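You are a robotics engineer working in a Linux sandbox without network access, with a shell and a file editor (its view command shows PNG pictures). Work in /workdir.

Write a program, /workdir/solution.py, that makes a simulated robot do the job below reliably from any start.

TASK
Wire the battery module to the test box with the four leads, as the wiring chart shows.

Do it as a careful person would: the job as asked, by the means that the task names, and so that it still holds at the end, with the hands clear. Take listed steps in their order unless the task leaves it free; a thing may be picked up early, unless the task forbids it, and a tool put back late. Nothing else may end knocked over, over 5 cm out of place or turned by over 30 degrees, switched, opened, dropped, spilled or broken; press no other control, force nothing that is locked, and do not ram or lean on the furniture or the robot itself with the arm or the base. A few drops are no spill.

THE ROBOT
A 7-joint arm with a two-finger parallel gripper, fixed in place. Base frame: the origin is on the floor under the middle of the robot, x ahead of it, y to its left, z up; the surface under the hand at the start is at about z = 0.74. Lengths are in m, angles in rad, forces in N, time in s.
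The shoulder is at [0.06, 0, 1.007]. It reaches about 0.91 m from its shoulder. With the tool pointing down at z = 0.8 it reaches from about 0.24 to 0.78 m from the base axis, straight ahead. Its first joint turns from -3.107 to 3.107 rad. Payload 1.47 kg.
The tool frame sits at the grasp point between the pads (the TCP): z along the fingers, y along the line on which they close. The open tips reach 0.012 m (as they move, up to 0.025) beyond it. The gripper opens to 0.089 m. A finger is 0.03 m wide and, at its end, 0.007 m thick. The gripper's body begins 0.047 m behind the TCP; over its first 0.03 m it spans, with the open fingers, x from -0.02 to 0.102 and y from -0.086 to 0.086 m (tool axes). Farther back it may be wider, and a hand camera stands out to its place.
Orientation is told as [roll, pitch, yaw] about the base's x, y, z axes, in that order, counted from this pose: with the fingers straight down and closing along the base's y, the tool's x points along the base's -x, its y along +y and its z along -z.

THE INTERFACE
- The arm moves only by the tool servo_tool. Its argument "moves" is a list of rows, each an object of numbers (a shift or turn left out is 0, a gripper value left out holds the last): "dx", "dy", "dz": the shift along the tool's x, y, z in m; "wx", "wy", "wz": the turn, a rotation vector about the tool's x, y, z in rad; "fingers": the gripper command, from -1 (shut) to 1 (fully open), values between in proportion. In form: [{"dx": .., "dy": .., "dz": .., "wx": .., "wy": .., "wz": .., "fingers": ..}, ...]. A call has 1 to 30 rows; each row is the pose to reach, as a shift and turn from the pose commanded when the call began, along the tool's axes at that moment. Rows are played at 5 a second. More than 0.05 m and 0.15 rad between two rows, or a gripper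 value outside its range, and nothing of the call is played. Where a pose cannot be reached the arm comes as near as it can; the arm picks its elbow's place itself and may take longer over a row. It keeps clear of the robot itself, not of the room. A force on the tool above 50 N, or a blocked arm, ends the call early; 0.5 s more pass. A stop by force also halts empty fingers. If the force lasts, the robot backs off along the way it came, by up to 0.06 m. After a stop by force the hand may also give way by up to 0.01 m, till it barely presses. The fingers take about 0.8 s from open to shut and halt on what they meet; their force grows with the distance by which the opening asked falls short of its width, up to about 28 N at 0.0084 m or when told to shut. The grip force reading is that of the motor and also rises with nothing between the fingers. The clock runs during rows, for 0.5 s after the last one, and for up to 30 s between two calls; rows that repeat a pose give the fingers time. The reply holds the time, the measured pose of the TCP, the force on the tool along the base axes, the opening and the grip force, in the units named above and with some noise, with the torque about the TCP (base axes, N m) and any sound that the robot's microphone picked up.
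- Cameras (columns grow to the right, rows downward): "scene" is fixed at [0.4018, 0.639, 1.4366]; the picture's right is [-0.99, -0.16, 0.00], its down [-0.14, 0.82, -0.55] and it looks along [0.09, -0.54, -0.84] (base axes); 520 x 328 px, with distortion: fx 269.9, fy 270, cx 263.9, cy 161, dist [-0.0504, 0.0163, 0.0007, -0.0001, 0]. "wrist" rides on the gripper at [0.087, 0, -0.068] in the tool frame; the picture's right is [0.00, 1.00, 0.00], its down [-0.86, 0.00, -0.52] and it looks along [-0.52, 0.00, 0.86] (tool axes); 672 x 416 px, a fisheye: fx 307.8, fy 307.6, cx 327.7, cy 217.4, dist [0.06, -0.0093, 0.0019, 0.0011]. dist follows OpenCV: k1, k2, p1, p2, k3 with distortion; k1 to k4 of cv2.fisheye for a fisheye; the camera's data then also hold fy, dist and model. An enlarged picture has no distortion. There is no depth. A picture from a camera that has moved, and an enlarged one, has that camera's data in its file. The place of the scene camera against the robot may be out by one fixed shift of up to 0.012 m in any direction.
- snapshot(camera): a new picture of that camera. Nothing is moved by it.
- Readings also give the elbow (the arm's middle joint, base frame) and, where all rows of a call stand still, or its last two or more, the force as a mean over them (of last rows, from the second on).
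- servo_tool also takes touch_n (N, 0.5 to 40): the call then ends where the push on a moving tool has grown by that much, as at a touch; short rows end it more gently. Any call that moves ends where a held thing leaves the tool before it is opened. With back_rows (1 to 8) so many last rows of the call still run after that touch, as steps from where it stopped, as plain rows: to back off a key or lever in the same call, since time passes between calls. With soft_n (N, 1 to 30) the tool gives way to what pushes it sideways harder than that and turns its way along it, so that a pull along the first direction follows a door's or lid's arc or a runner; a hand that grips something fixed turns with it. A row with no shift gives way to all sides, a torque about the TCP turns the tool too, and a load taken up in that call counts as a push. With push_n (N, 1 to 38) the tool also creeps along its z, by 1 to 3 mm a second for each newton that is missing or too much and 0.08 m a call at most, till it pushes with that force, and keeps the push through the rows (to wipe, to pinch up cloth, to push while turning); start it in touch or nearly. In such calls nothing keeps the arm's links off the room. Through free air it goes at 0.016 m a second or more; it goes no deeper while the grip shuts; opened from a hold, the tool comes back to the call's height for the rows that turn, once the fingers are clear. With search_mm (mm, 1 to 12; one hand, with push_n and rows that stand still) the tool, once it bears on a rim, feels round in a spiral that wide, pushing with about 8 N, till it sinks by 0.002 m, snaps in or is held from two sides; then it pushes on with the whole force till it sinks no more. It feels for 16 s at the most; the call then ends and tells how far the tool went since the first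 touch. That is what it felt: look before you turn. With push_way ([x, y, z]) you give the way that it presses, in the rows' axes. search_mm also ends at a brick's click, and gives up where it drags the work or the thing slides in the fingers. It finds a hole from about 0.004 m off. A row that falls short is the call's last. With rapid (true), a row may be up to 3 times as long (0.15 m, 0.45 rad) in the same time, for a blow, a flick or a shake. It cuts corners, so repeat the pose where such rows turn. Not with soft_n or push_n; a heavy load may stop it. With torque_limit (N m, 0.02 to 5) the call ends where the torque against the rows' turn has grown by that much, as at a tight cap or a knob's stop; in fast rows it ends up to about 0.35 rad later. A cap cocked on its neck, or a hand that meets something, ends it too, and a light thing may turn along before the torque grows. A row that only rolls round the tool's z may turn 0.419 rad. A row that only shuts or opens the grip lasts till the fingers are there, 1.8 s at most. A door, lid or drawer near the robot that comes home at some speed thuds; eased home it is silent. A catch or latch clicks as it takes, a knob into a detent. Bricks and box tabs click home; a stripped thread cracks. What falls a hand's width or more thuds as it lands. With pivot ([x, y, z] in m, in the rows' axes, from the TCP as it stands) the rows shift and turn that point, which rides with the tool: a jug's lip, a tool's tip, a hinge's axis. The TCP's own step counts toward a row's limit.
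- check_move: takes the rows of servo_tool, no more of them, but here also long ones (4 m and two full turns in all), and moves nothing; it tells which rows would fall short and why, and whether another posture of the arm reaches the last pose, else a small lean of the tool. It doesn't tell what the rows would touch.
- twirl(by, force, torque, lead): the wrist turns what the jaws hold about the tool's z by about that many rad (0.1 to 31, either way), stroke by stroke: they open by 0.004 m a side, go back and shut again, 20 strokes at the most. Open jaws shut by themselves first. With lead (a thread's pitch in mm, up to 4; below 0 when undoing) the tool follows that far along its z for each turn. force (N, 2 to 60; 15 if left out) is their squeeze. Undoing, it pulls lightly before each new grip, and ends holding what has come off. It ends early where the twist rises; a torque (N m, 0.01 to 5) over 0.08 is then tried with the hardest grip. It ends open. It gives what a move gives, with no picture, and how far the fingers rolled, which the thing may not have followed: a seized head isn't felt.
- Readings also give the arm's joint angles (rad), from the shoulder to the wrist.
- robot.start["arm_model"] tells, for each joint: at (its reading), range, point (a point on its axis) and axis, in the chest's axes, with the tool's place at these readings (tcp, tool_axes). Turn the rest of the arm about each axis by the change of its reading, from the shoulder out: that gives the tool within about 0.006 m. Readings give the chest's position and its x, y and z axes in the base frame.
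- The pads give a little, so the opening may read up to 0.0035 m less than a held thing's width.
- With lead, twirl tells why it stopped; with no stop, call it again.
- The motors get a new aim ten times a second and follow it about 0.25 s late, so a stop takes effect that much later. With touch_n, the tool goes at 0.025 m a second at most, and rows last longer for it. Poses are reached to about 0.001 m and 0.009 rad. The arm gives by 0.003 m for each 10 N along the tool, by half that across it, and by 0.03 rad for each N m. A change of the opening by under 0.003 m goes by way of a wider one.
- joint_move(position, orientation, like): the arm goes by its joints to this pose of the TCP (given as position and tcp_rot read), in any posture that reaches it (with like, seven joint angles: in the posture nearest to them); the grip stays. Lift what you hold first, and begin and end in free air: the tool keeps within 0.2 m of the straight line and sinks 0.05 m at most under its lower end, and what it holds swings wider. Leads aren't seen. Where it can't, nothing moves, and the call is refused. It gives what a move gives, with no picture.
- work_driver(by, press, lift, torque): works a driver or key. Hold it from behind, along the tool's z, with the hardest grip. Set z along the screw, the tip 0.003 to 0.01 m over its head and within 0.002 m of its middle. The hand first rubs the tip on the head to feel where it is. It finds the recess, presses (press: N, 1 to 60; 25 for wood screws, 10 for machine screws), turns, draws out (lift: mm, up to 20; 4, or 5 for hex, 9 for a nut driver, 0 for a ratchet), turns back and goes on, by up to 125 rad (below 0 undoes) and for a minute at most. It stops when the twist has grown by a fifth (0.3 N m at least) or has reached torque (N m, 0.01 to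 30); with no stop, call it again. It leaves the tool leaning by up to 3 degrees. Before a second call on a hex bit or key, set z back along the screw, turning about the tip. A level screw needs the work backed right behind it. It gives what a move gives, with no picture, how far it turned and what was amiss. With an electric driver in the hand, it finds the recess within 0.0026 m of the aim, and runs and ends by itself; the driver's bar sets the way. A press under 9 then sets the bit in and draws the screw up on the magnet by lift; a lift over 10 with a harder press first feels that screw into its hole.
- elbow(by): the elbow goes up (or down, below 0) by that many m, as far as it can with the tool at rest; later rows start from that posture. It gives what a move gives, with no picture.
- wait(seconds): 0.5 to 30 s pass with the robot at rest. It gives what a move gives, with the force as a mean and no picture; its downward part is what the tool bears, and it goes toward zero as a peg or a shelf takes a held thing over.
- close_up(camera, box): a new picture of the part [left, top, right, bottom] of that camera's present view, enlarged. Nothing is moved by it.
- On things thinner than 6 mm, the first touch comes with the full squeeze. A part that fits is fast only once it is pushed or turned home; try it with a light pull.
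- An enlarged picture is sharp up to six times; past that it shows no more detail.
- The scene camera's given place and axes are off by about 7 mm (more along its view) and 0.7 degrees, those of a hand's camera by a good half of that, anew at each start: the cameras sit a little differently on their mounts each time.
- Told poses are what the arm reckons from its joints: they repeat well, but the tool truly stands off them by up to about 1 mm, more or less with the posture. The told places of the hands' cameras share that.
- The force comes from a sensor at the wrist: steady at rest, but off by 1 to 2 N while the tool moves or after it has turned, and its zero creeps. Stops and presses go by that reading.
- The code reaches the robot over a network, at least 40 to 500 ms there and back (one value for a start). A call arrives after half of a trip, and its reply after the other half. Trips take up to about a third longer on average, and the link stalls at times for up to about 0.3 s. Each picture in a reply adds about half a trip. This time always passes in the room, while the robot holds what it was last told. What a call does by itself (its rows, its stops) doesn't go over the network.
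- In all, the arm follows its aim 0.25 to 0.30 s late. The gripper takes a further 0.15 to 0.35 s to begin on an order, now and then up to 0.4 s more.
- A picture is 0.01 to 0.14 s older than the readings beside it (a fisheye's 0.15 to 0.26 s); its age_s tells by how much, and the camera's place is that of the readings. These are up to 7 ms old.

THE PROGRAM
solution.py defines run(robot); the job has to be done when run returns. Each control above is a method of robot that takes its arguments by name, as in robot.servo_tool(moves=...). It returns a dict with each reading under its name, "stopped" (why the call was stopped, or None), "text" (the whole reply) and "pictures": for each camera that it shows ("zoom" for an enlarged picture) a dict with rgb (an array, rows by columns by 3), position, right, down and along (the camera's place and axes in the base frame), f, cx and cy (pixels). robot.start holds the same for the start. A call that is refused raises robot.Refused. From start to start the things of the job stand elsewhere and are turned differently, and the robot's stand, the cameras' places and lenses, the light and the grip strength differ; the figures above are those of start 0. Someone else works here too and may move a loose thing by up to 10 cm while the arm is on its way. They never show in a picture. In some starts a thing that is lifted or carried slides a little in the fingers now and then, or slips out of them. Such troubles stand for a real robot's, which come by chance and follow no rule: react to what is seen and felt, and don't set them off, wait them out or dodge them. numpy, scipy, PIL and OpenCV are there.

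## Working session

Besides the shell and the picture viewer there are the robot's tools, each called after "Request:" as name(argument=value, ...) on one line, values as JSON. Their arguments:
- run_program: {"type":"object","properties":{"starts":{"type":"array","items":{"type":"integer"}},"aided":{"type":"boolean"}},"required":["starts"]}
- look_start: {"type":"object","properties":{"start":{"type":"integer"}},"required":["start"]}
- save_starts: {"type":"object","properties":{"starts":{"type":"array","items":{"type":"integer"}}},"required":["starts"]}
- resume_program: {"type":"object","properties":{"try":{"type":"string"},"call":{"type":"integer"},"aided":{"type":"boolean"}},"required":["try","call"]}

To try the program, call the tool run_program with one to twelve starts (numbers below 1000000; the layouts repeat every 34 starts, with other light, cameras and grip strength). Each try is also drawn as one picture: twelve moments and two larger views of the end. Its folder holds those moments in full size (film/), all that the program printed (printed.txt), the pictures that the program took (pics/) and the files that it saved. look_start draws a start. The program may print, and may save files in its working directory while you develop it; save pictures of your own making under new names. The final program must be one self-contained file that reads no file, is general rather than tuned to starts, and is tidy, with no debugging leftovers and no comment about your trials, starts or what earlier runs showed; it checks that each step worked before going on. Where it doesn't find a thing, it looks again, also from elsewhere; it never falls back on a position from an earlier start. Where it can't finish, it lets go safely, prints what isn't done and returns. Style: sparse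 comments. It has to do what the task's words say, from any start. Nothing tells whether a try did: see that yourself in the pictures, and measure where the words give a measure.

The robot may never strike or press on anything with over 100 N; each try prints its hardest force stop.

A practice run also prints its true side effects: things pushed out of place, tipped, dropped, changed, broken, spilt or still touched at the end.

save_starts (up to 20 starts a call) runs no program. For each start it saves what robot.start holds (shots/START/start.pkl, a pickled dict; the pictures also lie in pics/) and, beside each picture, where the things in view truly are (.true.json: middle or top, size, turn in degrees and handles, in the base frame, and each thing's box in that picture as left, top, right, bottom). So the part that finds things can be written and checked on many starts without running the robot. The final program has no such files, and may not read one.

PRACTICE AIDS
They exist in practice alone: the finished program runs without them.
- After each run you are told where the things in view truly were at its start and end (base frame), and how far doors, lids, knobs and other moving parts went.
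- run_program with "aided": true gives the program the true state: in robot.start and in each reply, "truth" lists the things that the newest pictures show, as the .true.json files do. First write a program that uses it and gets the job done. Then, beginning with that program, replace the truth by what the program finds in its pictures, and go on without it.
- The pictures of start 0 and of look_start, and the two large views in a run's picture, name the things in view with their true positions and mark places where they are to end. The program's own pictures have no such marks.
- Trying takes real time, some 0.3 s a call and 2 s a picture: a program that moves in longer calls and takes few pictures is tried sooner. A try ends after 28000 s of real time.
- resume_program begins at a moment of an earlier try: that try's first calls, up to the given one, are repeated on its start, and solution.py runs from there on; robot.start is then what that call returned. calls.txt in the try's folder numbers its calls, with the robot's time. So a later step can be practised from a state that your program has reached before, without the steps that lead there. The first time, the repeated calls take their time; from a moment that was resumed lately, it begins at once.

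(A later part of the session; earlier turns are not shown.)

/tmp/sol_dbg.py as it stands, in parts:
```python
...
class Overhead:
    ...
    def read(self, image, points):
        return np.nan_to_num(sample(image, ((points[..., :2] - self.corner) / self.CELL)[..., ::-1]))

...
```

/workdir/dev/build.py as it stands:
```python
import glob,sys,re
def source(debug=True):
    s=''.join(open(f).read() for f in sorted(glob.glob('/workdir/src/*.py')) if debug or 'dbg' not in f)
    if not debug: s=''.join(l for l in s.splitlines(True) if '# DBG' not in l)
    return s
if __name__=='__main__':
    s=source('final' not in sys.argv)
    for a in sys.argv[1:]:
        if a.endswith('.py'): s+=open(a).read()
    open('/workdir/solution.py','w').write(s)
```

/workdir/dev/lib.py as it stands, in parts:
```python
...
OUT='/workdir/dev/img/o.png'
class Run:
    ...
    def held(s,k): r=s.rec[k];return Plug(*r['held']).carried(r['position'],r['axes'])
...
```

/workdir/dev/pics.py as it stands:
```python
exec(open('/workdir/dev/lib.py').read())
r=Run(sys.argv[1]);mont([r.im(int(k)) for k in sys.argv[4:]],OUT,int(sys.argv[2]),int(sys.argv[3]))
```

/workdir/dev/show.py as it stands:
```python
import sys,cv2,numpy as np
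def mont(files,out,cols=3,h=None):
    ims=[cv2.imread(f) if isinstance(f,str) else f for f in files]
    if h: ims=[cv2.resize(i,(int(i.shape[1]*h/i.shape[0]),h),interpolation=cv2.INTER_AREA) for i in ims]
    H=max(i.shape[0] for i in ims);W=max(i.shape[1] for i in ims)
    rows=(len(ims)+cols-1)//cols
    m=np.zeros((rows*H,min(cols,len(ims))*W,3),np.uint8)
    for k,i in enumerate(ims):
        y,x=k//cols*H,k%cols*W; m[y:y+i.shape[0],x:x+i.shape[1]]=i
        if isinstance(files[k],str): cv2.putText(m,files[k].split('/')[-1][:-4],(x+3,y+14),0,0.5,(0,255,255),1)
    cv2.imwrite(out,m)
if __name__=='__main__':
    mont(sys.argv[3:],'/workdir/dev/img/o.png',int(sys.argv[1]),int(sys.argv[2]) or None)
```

View /workdir/dev/img/o.png

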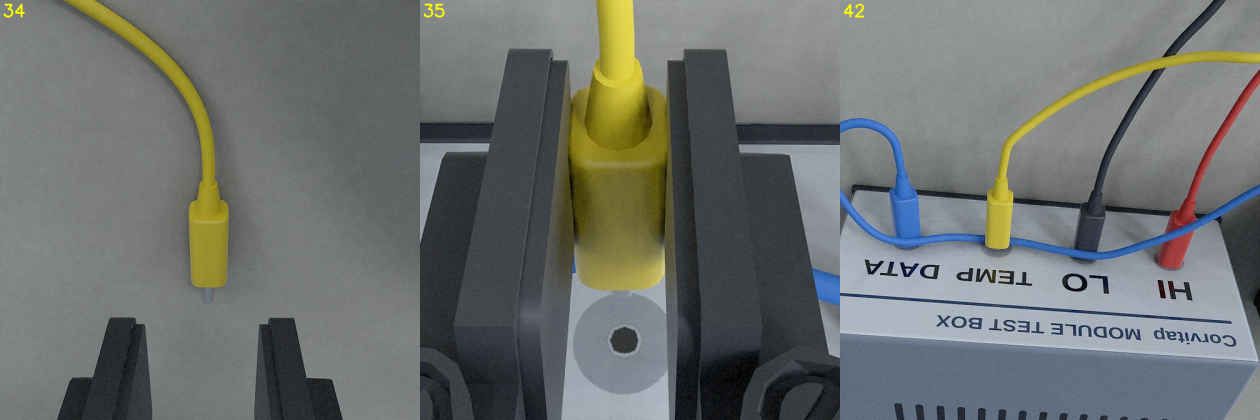

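```bash
cd /workdir; awk '/^PIC 26$/,/^PIC 50$/' runs/025_start307/log.txt | grep -v "^clock\|^PIC\|^panel\|^check" | sed 's/ q \[[^]]*\]//' | cut -c1-170 | head -90; python3 dev/pics.py 025_start307 4 330 28 29 30 32 35 36 41 42 2>&1 | tail -1
```

```text
held blue [-0.0046 0. 0.0254] 0.0128 change [0.0006 0.001 -0.0005 -0.038 -0.0103 0.0083] 0.8929 [0.89]
hole [-0. 0.0006 -0.0004] tip [0. 0. 0.]
  . 507.2 [0.4656 -0.2646 0.809] [0.004, -0.18, -0.258] F [0.3, 0.2, -0.1] w 0.0128   
  . 508.3 [0.4679 -0.2639 0.8094] [-0.002, -0.174, -0.271] F [-0.1, -0.2, 0.2] w 0.0128   
  . 511.2 [0.4832 -0.2673 0.8087] [-0.002, -0.173, -0.271] F [0.7, 0.2, -1.9] w 0.0128 stopped in row 11: the force on the tool changed by as much as was ask  
in [0.0032 -0.0008 0.0007] False
  . 513.1 [0.4879 -0.2691 0.8087] [0.005, -0.15, -0.269] F [-17.8, 8.5, 5.8] w 0.0128  snap 
pushed 18 {} [-0.0018 -0.0002 0.0007] True
  . 514.1 [0.4878 -0.2689 0.8087] [0.0, -0.157, -0.271] F [-6.5, 2.1, -2.7] w 0.0128   
  . 515.1 [0.4877 -0.2688 0.8088] [0.0, -0.161, -0.27] F [-4.7, 1.6, -2.5] w 0.0128   
  . 516.2 [0.4876 -0.2688 0.8089] [-0.002, -0.166, -0.27] F [-3.2, 0.6, -2.1] w 0.0128   
  . 518 [0.4893 -0.2685 0.8109] [-0.002, -0.178, -0.271] F [0.5, 0.2, -0.4] w 0.0259   
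  . 519.3 [0.4852 -0.2672 0.8308] [-0.002, -0.178, -0.271] F [0.5, 0.0, -0.5] w 0.0259   
  . 520.5 [0.4728 -0.2641 0.9042] [-0.001, -0.18, -0.273] F [-0.2, 0.7, 0.2] w 0.0259   
CHOICE blue module [0.5938 -0.5526 0.7465] (0.0, 0.28, 0.0, 0.004, 0.024, 0.0) 0.3975 True
  . 524.6 [0.5407 -0.5429 0.9041] [0.0, -0.279, -0.18] F [-0.1, 0.3, -0.5] w 0.0259   
  . 526 [0.5451 -0.5439 0.9037] [0.0, -0.281, -0.173] F [0.0, 0.0, -0.2] w 0.024   
  . 529.6 [0.5643 -0.5475 0.8368] [0.0, -0.279, -0.173] F [-0.2, 0.2, 0.0] w 0.024   
scan blue[ 0.593 -0.551] -17 t4.8 q0.99;
grasp [0.5931 -0.5507 0.7465] -17.18 free 0.7447 [0.019 -0.0061 0.9998] 0.9884 ((0.0, 0.18, 0.0, 0.008, 0.024, 0.0), 0.35, True)
  . 534 [0.5684 -0.5437 0.837] [-0.004, -0.182, -0.302] F [-0.2, -0.2, -0.5] w 0.024   
  . 536.8 [0.5787 -0.5453 0.7877] [-0.002, -0.18, -0.3] F [0.2, -0.1, -0.1] w 0.024   
  . 539.3 [0.5802 -0.5478 0.769] [-0.002, -0.182, -0.3] F [0.6, -0.3, 0.3] w 0.024   
  . 541.9 [0.5803 -0.5479 0.769] [-0.002, -0.183, -0.3] F [-0.2, 0.1, 1.5] w 0.0128   
  . 543.5 [0.5672 -0.5425 0.8457] [-0.002, -0.182, -0.3] F [-0.4, -0.2, 0.0] w 0.0128   
  . 563.6 [0.3984 -0.1496 0.8485] [-0.002, -0.18, -0.244] F [-0.4, 0.2, 0.3] w 0.0128   
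  . 571.5 [0.4081 0.0214 0.8481] [-0.002, -0.18, 0.042] F [0.4, -0.9, -0.3] w 0.0128   
  . 574.3 [0.4277 0.0213 0.808] [0.003, -0.185, 0.04] F [-0.3, 0.1, -0.2] w 0.0128   
held blue [-0.0089 0. 0.0245] 0.0128 change [0.0003 0.0016 -0. 0.0383 0.0133 0.0175] 0.7952 [0.8]
  . 576.3 [0.4192 0.0201 0.8122] [0.003, -0.185, 0.019] F [0.3, 0.5, -0.3] w 0.0128   
held blue [-0.0093 0.0016 0.0246] 0.0128 change [0.0003 0.0002 0.0001 0.0334 -0.0032 0.0031] 0.7711 [0.77]
  . 578.3 [0.411 0.0197 0.817] [0.002, -0.187, 0.01] F [0.2, 0.0, -0.1] w 0.0128   
held blue [-0.0096 0.0017 0.0246] 0.0128 change [0.0001 -0.0001 -0.0004 0.0454 -0.0024 0.0016] 0.8313 [0.83]
TROUBLE the socket for the blue lead is not in sight
  . 582.1 [0.3725 0.0216 0.8248] [-0.005, -0.004, 0.021] F [-0.2, -0.2, 0.0] w 0.0128   
  . 585.2 [0.3728 0.0218 0.7728] [-0.005, -0.002, 0.021] F [0.1, -0.4, 0.2] w 0.0128 stopped in row 12: the force on the tool changed by as much as was ask  
  . 587.1 [0.3728 0.0217 0.773] [-0.005, -0.004, 0.021] F [-0.3, -0.3, -0.5] w 0.0259   
  . 588.4 [0.3724 0.0225 0.7935] [-0.005, -0.004, 0.021] F [0.2, -0.3, -0.5] w 0.0259   
  . 589.8 [0.3717 0.0225 0.9041] [-0.005, -0.006, 0.021] F [-0.4, 0.0, -0.6] w 0.0259   
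scan blue[0.378 0.026] 64 t4.3 q0.78;
  . 599.5 [0.3725 0.0548 0.9988] [0.002, -0.351, -0.065] F [0.3, -0.3, -0.4] w 0.0259   
  . 601.3 [0.3725 0.0548 0.9988] [0.002, -0.351, -0.065] F [0.1, -0.3, -0.6] w 0.0019   
CHOICE blue module [0.3782 0.026 0.7465] (0.0, 0.18, 0.0, 0.008, 0.024, 0.0) 0.1848 True
  . 609.9 [0.3613 -0.0075 0.9059] [0.0, -0.18, 1.115] F [0.1, 0.2, -0.1] w 0.0019   
  . 611.2 [0.3618 -0.0085 0.9059] [0.0, -0.18, 1.115] F [-0.3, 0.2, 0.0] w 0.024   
  . 615.1 [0.3673 0.0038 0.8373] [0.0, -0.18, 1.115] F [-0.2, -0.4, -0.1] w 0.024   
scan blue[0.377 0.028] 64 t4.7 q0.99;
grasp [0.3768 0.028 0.7466] 64.19 free 0.7452 [-0.0786 -0.0143 0.9968] 1 ((0.0, 0.18, 0.0, 0.004, 0.017, 0.0), 0.97, True)
  . 625.1 [0.3675 0.009 0.8375] [0.0, -0.18, 1.124] F [-0.4, -0.4, -0.2] w 0.0168   
  . 628.1 [0.3722 0.0177 0.7879] [0.0, -0.18, 1.124] F [1.0, -0.2, 0.3] w 0.0168   
  . 630.6 [0.3723 0.0195 0.7681] [-0.002, -0.18, 1.124] F [0.0, -0.2, 0.6] w 0.0173   
  . 636.8 [0.3723 0.0195 0.7681] [-0.002, -0.18, 1.124] F [-0.1, -0.5, 0.1] w 0.0141   
  . 638.3 [0.3698 0.0088 0.8455] [-0.009, -0.18, 1.118] F [11.1, 5.5, -8.1] w 0.0144   
  . 642.9 [0.4068 0.0203 0.8462] [0.007, -0.255, 0.045] F [-0.4, 1.5, -1.2] w 0.0144   
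  . 645.7 [0.4294 0.022 0.806] [-0.002, -0.271, 0.038] F [-0.1, -0.3, 0.1] w 0.0131   
held blue [-0.0056 -0. 0.0229] 0.0131 change [0.0001 0.0006 -0.0003 0.1432 0.0582 0.0151] 0.4 [0.4, 0.47, 0.43, 0.39, 0.42]
hole [0. -0.0008 -0.0001] tip [0. 0. 0.]
  . 649.3 [0.4374 0.02 0.805] [0.0, -0.319, 0.02] F [0.0, -0.1, 0.3] w 0.0131   
  . 650.3 [0.4395 0.021 0.8053] [0.001, -0.328, 0.019] F [-0.4, -0.6, 0.1] w 0.0131   
  . 652.6 [0.4481 0.0215 0.8046] [-0.002, -0.322, 0.022] F [-1.7, 0.1, 0.3] w 0.0128 stopped in row 8: the force on the tool changed by as much as was aske  
in [0.0102 -0.0001 0.0005] False
  . 659.1 [0.4628 0.0225 0.8072] [-0.01, -0.323, 0.021] F [-20.7, -0.6, 21.0] w 0.0032 stopped in row 6: the force on the tool passed its limit at 51 N (the   
pushed 18 {'search_mm': 5} [-0.0045 -0.0005 -0.0021] False
  . 660.2 [0.459 0.022 0.8112] [-0.01, -0.318, 0.023] F [-1.5, 0.9, 0.1] w 0.0032   
  . 663 [0.4309 0.0207 0.8058] [-0.009, -0.319, 0.019] F [0.8, -0.7, 0.5] w 0.0032   
  . 664.1 [0.428 0.0215 0.8048] [0.003, -0.323, 0.016] F [0.8, -0.7, 0.3] w 0.0032   
TROUBLE the blue plug slipped out
  . 668.6 [0.3745 0.023 0.8248] [-0.002, 0.002, 0.033] F [5.5, 3.7, 0.2] w 0.0032   
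  . 671.7 [0.373 0.0224 0.7691] [-0.002, 0.002, 0.03] F [0.4, -0.3, 1.7] w 0.0032   
  . 673.6 [0.3725 0.0224 0.7689] [-0.002, 0.002, 0.031] F [-0.2, 0.4, 1.0] w 0.0259   
  . 674.9 [0.3727 0.0223 0.7889] [-0.002, 0.0, 0.03] F [0.4, -0.4, -0.4] w 0.0259   
  . 676.4 [0.3722 0.0225 0.9045] [-0.002, -0.002, 0.032] F [-0.5, -0.5, -0.4] w 0.0259   
scan blue[ 0.431 -0.02 ] 52 t4.7 q1.00;
  . 685.7 [0.3726 0.0547 0.9983] [0.004, -0.349, -0.063] F [-0.6, -0.3, -0.3] w 0.0259   
  . 687.5 [0.3726 0.0547 0.9983] [0.004, -0.349, -0.063] F [-0.4, -0.5, -0.3] w 0.0024   
CHOICE blue module [0.4315 -0.0198 0.7465] (0.0, 0.18, 0.0, 0.012, 0.02, 0.002) 0.9154 True
  . 697.4 [0.4046 -0.0522 0.9062] [-0.001, -0.183, 0.913] F [-0.4, -0.1, -0.1] w 0.0024   
  . 698.8 [0.4043 -0.051 0.9061] [0.002, -0.177, 0.913] F [-0.7, -0.1, 0.0] w 0.0203   
  . 702.6 [0.4123 -0.0404 0.8366] [0.002, -0.175, 0.913] F [0.5, -0.3, -0.2] w 0.0203   
scan blue[ 0.433 -0.018] 52 t4.7 q0.99;
grasp [0.4326 -0.0179 0.7465] 52.31 free 0.7461 [-0.0705 -0.023 0.9972] 0.9884 ((3.141592653589793, -0.22, 0.0, 0.012, 0.02, 0.002), 2.26, False)
  . 709.8 [0.4041 -0.0526 0.9063] [0.002, -0.177, 0.913] F [0.2, -0.1, -0.2] w 0.0203   
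  . 714.3 [0.4014 -0.0545 0.9049] [0.0, 0.221, -2.229] F [0.1, 0.5, -0.3] w 0.0203   
  . 715.1 [0.4014 -0.0545 0.9049] [-0.002, 0.221, -2.23] F [-0.2, 0.4, -0.4] w 0.0203   
  . 718.8 [0.4117 -0.0432 0.8374] [-0.002, 0.221, -2.23] F [0.0, -0.8, -0.2] w 0.0203   
scan blue[ 0.433 -0.02 ] 52 t3.6 q0.88;
grasp [0.433 -0.02 0.7465] 52.29 free 0.7471 [-0.0128 -0.0205 0.9997] 0.8764 ((0.0, 0.18, 0.0, 0.012, 0.02, 0.002), 2.04, True)
  . 724 [0.4008 -0.0545 0.9055] [0.0, 0.221, -2.23] F [0.2, -0.5, -0.3] w 0.0203   
  . 728.5 [0.4062 -0.0518 0.9059] [0.0, -0.185, 0.911] F [-0.1, -0.6, 0.2] w 0.0203   
  . 729.3 [0.4063 -0.0518 0.9059] [0.004, -0.176, 0.911] F [0.1, -1.2, 0.1] w 0.0203   
```

View /workdir/dev/img/o.png

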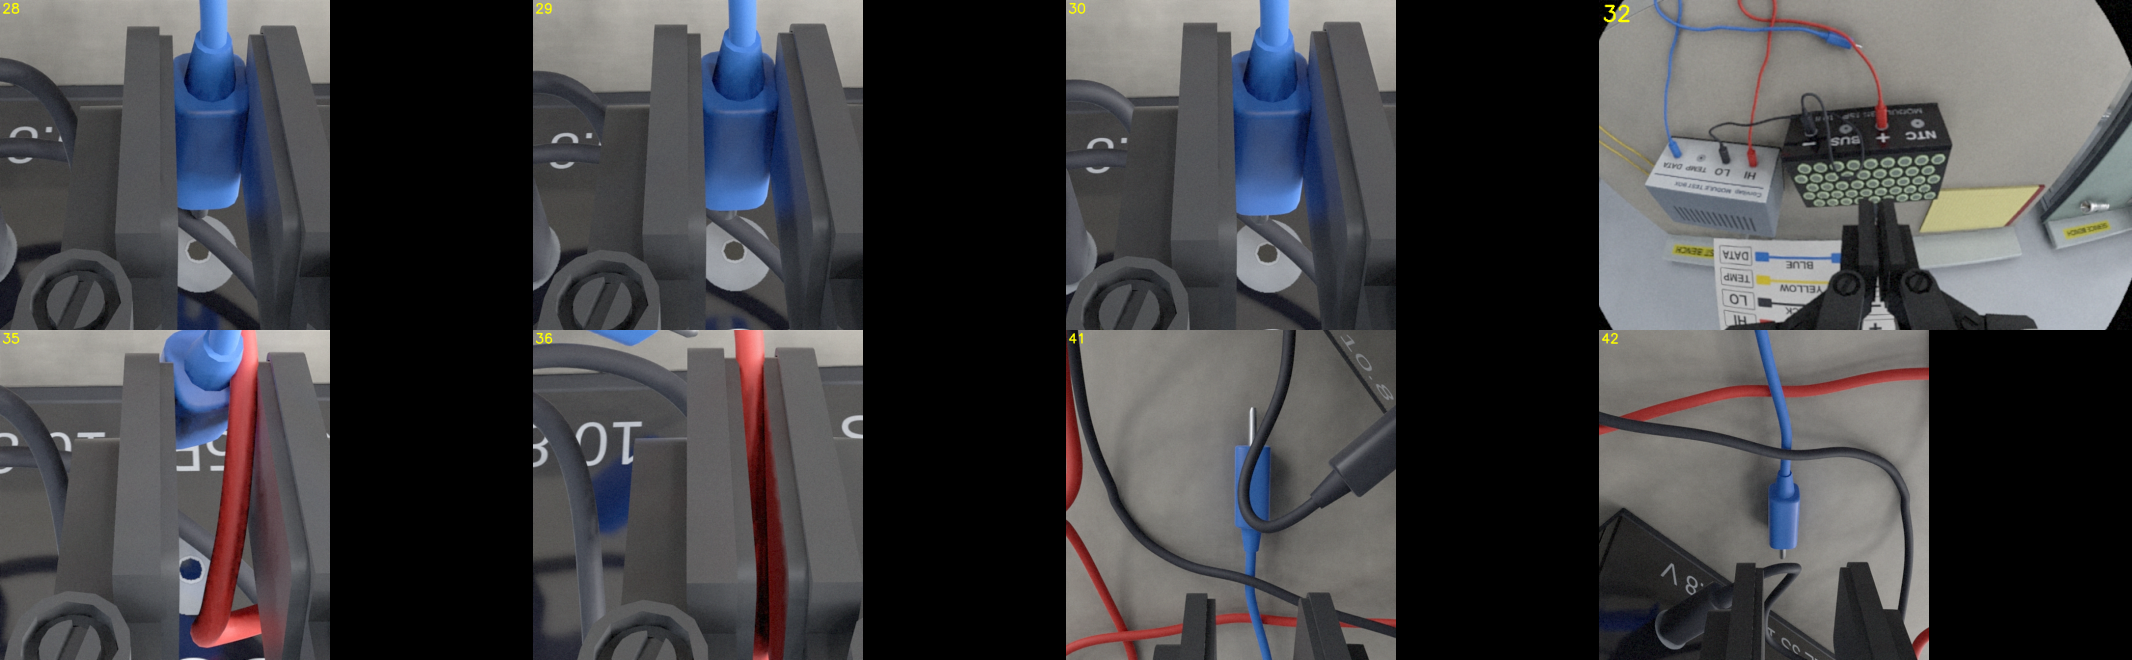

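```bash
cd /workdir; python3 - <<'EOF'
import glob,re,numpy as np
rel=[];held=[]
for d in sorted(glob.glob('/workdir/runs/019*')+glob.glob('/workdir/runs/02[0125]*')):
    try: L=open(d+'/log.txt').read().splitlines()
    except: continue
    grp=[]
    for i,l in enumerate(L+['']):
        m=re.match(r'check (\w+) (\w+) \[([^\]]*)\] ([\d.]+) (\w+)',l)
        if m:
            if float(m[4])>0.6 and m[5]=='False': grp.append((m[1],m[2],float(m[3].split()[0])))
        elif grp:
            if len(grp)>=3:
                med=np.median([g[2] for g in grp])
                rel+=[(g[2]-med,d[-12:],g) for g in grp]
            grp=[]
        m=re.match(r'held (\w+) \[.*?\] ([\d.]+) change \[.*?\] ([\d.]+)',l)
        if m and float(m[3])<0.62:
            nxt=next((x for x in L[i+1:] if re.match(r'held|TROUBLE|lay|(in|pushed).*True',x)),'')
            held.append((float(m[3]),float(m[2]),m[1],d[-12:],nxt[:40]))
        if 'not in sight' in l and 'socket' in l: print(d[-12:],[x for x in L[:i] if x.startswith('PIC')][-1],l)
rel.sort();print(len(rel),*[(round(a,4),b,c) for a,b,c in rel[:8]],sep='\n')
held.sort();print(*held,sep='\n')
EOF
python3 dev/pics.py 025_start305 4 300 15 16 17 18 19 20 21 25 2>&1 | tail -1
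```

```text
/019_start84 PIC 26 TROUBLE the socket for the red lead is not in sight
021_start127 PIC 42 TROUBLE the socket for the blue lead is not in sight
021_start129 PIC 30 TROUBLE the socket for the yellow lead is not in sight
022_start210 PIC 46 TROUBLE the socket for the black lead is not in sight
022_start210 PIC 53 TROUBLE the socket for the black lead is not in sight
025_start307 PIC 30 TROUBLE the socket for the blue lead is not in sight
554
(np.float64(-0.0033), '025_start306', ('yellow', 'box', -0.003))
(np.float64(-0.0014), '/019_start98', ('red', 'module', -0.0006))
(np.float64(-0.0008), '021_start124', ('red', 'box', 0.0003))
(np.float64(-0.0008), '025_start307', ('red', 'module', -0.0026))
(np.float64(-0.0008), '020_start104', ('red', 'box', 0.0023))
(np.float64(-0.0008), '020_start104', ('red', 'box', 0.0023))
(np.float64(-0.0007), '020_start104', ('red', 'box', 0.0023))
(np.float64(-0.0007), '022_start210', ('blue', 'module', 0.0005))
(0.4, 0.0131, 'blue', '025_start307', 'TROUBLE the blue plug slipped out')
(0.4074, 0.0129, 'black', '021_start124', 'held black [-0.0084 -0.0004 0.0295] 0.01')
(0.5926, 0.0132, 'black', '021_start142', 'pushed 18 {} [-0.001 -0.0002 -0.0003] Tr')
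```

View /workdir/dev/img/o.png

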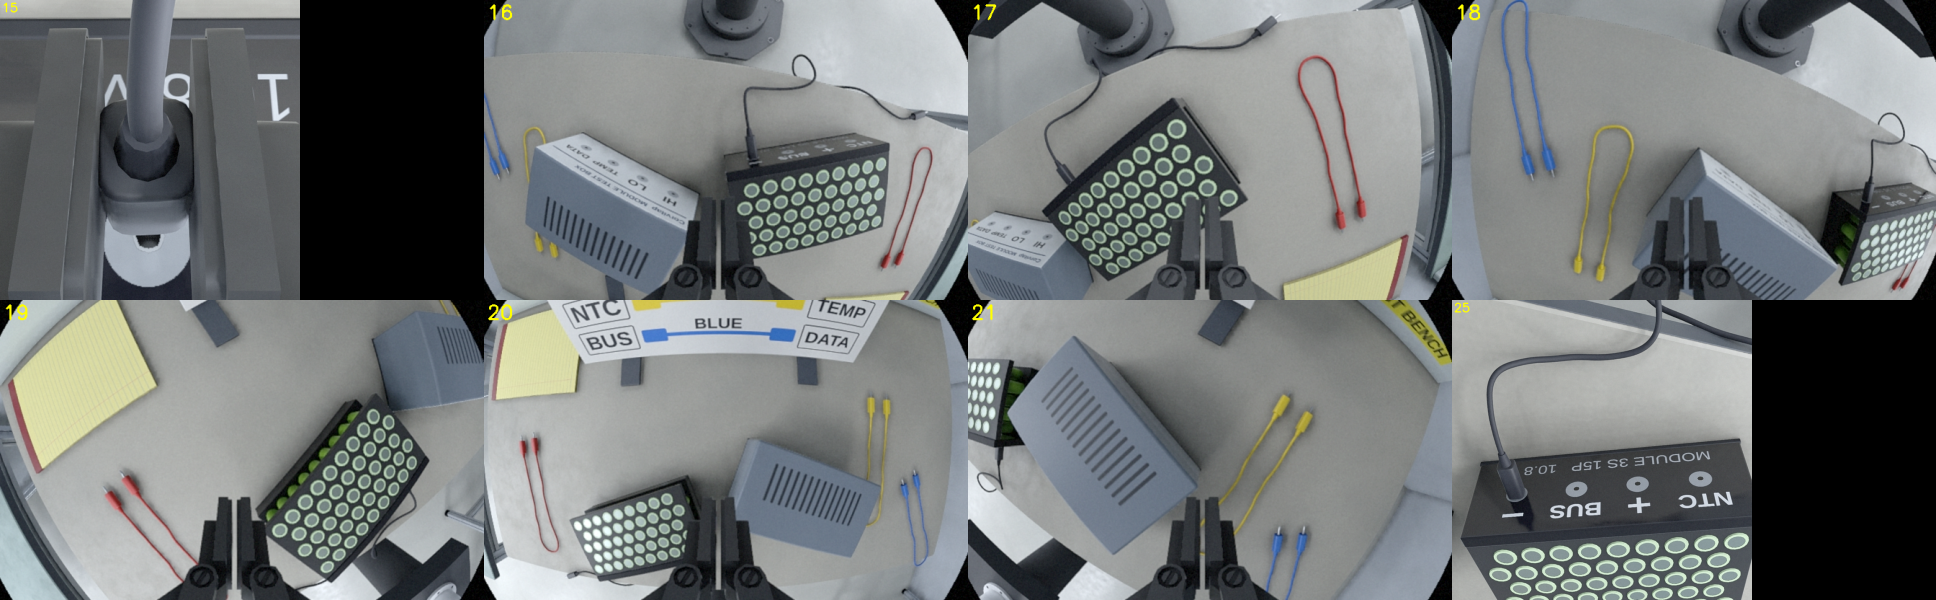

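```bash
cd /workdir; python3 - <<'EOF'
exec(open('/workdir/dev/lib.py').read())
ims=[]
for run,ks in (('019_start84',(26,29)),('021_start127',(42,45)),('021_start129',(30,33)),('022_start210',(46,)),('025_start307',(33,44,47))):
    r=Run(run)
    for k in ks:
        im=r.im(k,0.7);ims.append(cv2.resize(im,None,fx=300/im.shape[0],fy=300/im.shape[0],interpolation=cv2.INTER_AREA))
mont(ims,OUT,5)
EOF
grep -n "def find_hole" -A32 src/b_units.py; grep -n "def find_ring" -A30 src/b_units.py; grep -n "def find_socket" -A14 src/b_units.py
```

```text
119:def find_hole(view, unit, index):
120-    """A socket's hole on the panel's plane, seen from close by, or None."""
121-    grid = lattice(np.arange(-0.012, 0.012, 0.0002), np.arange(-0.012, 0.012, 0.0002))
122-    points = unit.at(SOCKET_OFFSETS[index] + grid[..., 0], grid[..., 1])
123-    shade = cv2.GaussianBlur(np.nan_to_num(sample(view.log, view.project(points))), (0, 0), 1.5)
124-    radius = np.linalg.norm(lattice(np.arange(-20, 21), np.arange(-20, 21)), axis=-1) * 0.0002
125-    ring, core = (radius > 0.003) & (radius < 0.004), radius < 0.0013
126-    contrast = (cv2.erode(shade, ring.astype(np.uint8)) - cv2.filter2D(shade, -1, core / core.sum()))[20:-20, 20:-20]
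127-    row, col = np.unravel_index(np.argmax(contrast), contrast.shape)
128-    if contrast[row, col] < 0.25:
129-        return None
130-    around = shade[row:row + 41, col:col + 41]
131-    dark = (around < (np.median(around[ring]) + around[core].mean()) / 2) & (radius < 0.0035)
132-    return points[row:row + 41, col:col + 41][dark].mean(0)
133-
134-
135-def find_socket(view, unit, index, reach):
136-    """The pixel of a socket's middle, by its ring or else by its hole; None if neither shows."""
137-    pixel = find_disc(view, unit, index, reach)
138-    hole = find_hole(view, unit, index) if pixel is None else None
139-    return pixel if hole is None else view.project(hole + 0.0005 * UP)
140-
141-
142-LABEL_BAND = lattice(np.arange(-0.096, 0.097, 0.003), np.arange(0.011, 0.037, 0.004)).reshape(-1, 2)
143-
144-
145-def label_band(view, unit, poses):
146-    """The lettering over the sockets, blurred, as it shows for each shift (inward, left) and turn of the unit."""
147-    blur = 0.0017 * view.focal[0] / np.linalg.norm(unit.middle - view.origin)
148-    image = np.where(view.free > 0, cv2.GaussianBlur(view.rgb.mean(2), (0, 0), blur), np.float32(np.nan))
149-    left, turned = LABEL_BAND[:, 0], poses[:, 2:]
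150-    return sample(image, view.project(unit.at(poses[:, 1:2] + left * np.cos(turned), LABEL_BAND[:, 1],
151-                                              poses[:, :1] - left * np.sin(turned))))
135:def find_socket(view, unit, index, reach):
136-    """The pixel of a socket's middle, by its ring or else by its hole; None if neither shows."""
137-    pixel = find_disc(view, unit, index, reach)
138-    hole = find_hole(view, unit, index) if pixel is None else None
139-    return pixel if hole is None else view.project(hole + 0.0005 * UP)
140-
141-
142-LABEL_BAND = lattice(np.arange(-0.096, 0.097, 0.003), np.arange(0.011, 0.037, 0.004)).reshape(-1, 2)
143-
144-
145-def label_band(view, unit, poses):
146-    """The lettering over the sockets, blurred, as it shows for each shift (inward, left) and turn of the unit."""
147-    blur = 0.0017 * view.focal[0] / np.linalg.norm(unit.middle - view.origin)
148-    image = np.where(view.free > 0, cv2.GaussianBlur(view.rgb.mean(2), (0, 0), blur), np.float32(np.nan))
149-    left, turned = LABEL_BAND[:, 0], poses[:, 2:]
```

View /workdir/dev/img/o.png

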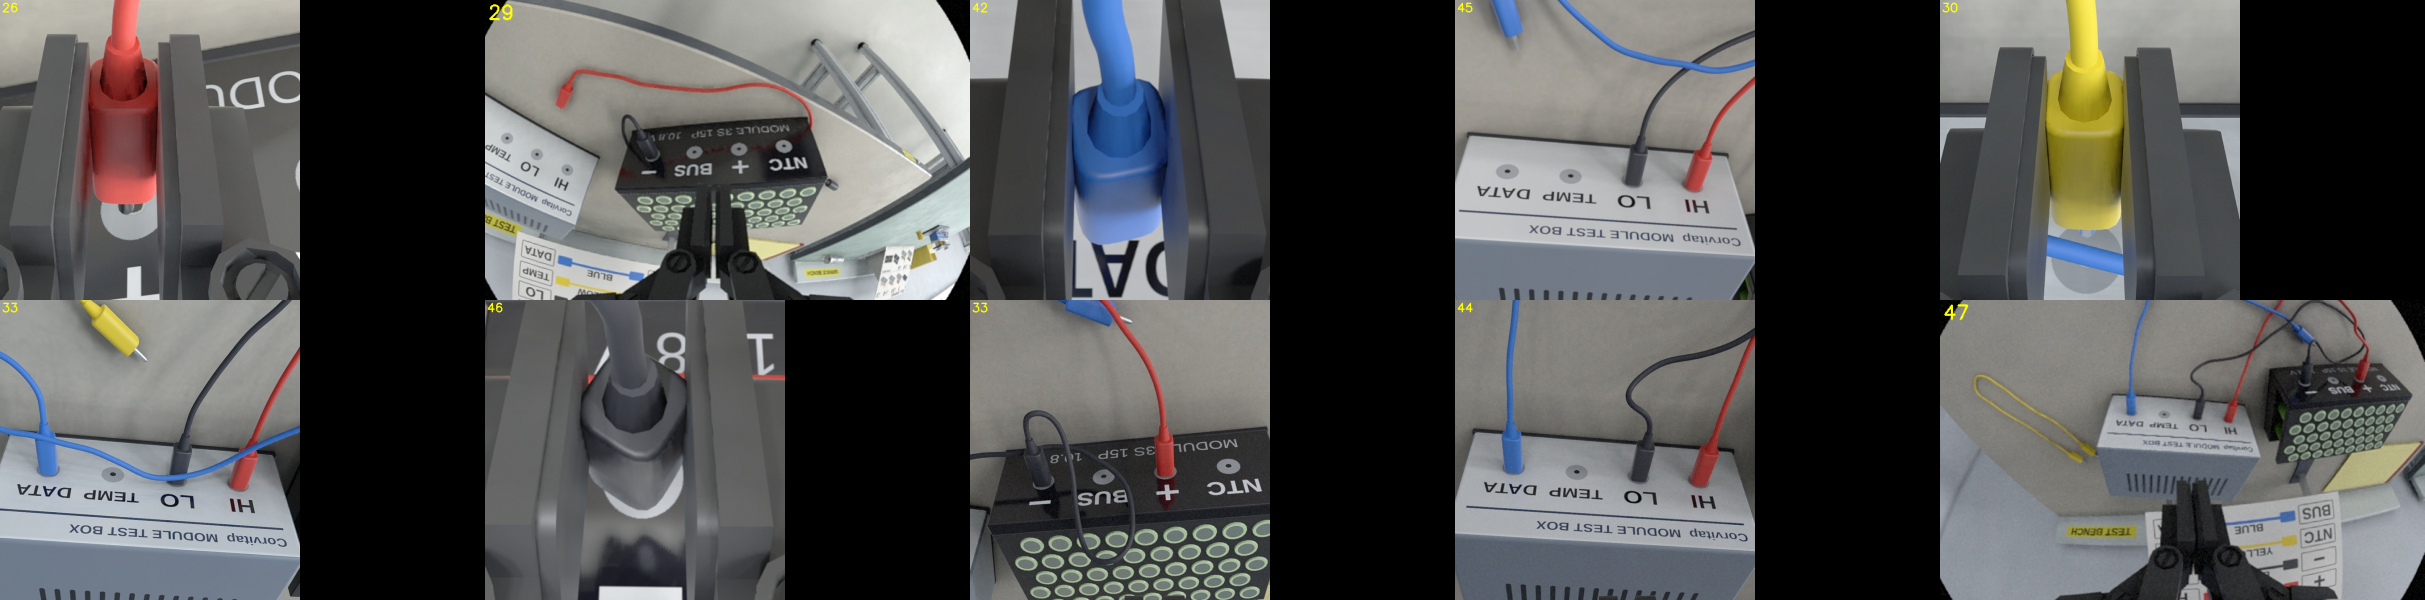

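```bash
cd /workdir; cat > dev/t_end.py <<'EOF'
exec(open('/workdir/dev/lib.py').read())
ims=[]
for pat in sys.argv[1:]:
  for d in sorted(glob.glob('/workdir/runs/'+pat)):
    k=None;last={}
    for l in open(d+'/log.txt'):
        if l.startswith('PIC'): k=int(l.split()[1])
        if l.startswith('check'): last[l.split()[2]]=k
    r=Run(d)
    for kind in ('box','module'):
        if kind in last:
            im=cv2.resize(r.im(last[kind],0.7),(190,170),interpolation=cv2.INTER_AREA);cv2.putText(im,d.split('start')[1],(140,14),0,0.5,(255,0,255),1);ims.append(im)
mont(ims,OUT,8)
EOF
python3 dev/t_end.py '022*' '025*'
```

```text
(no output)
```

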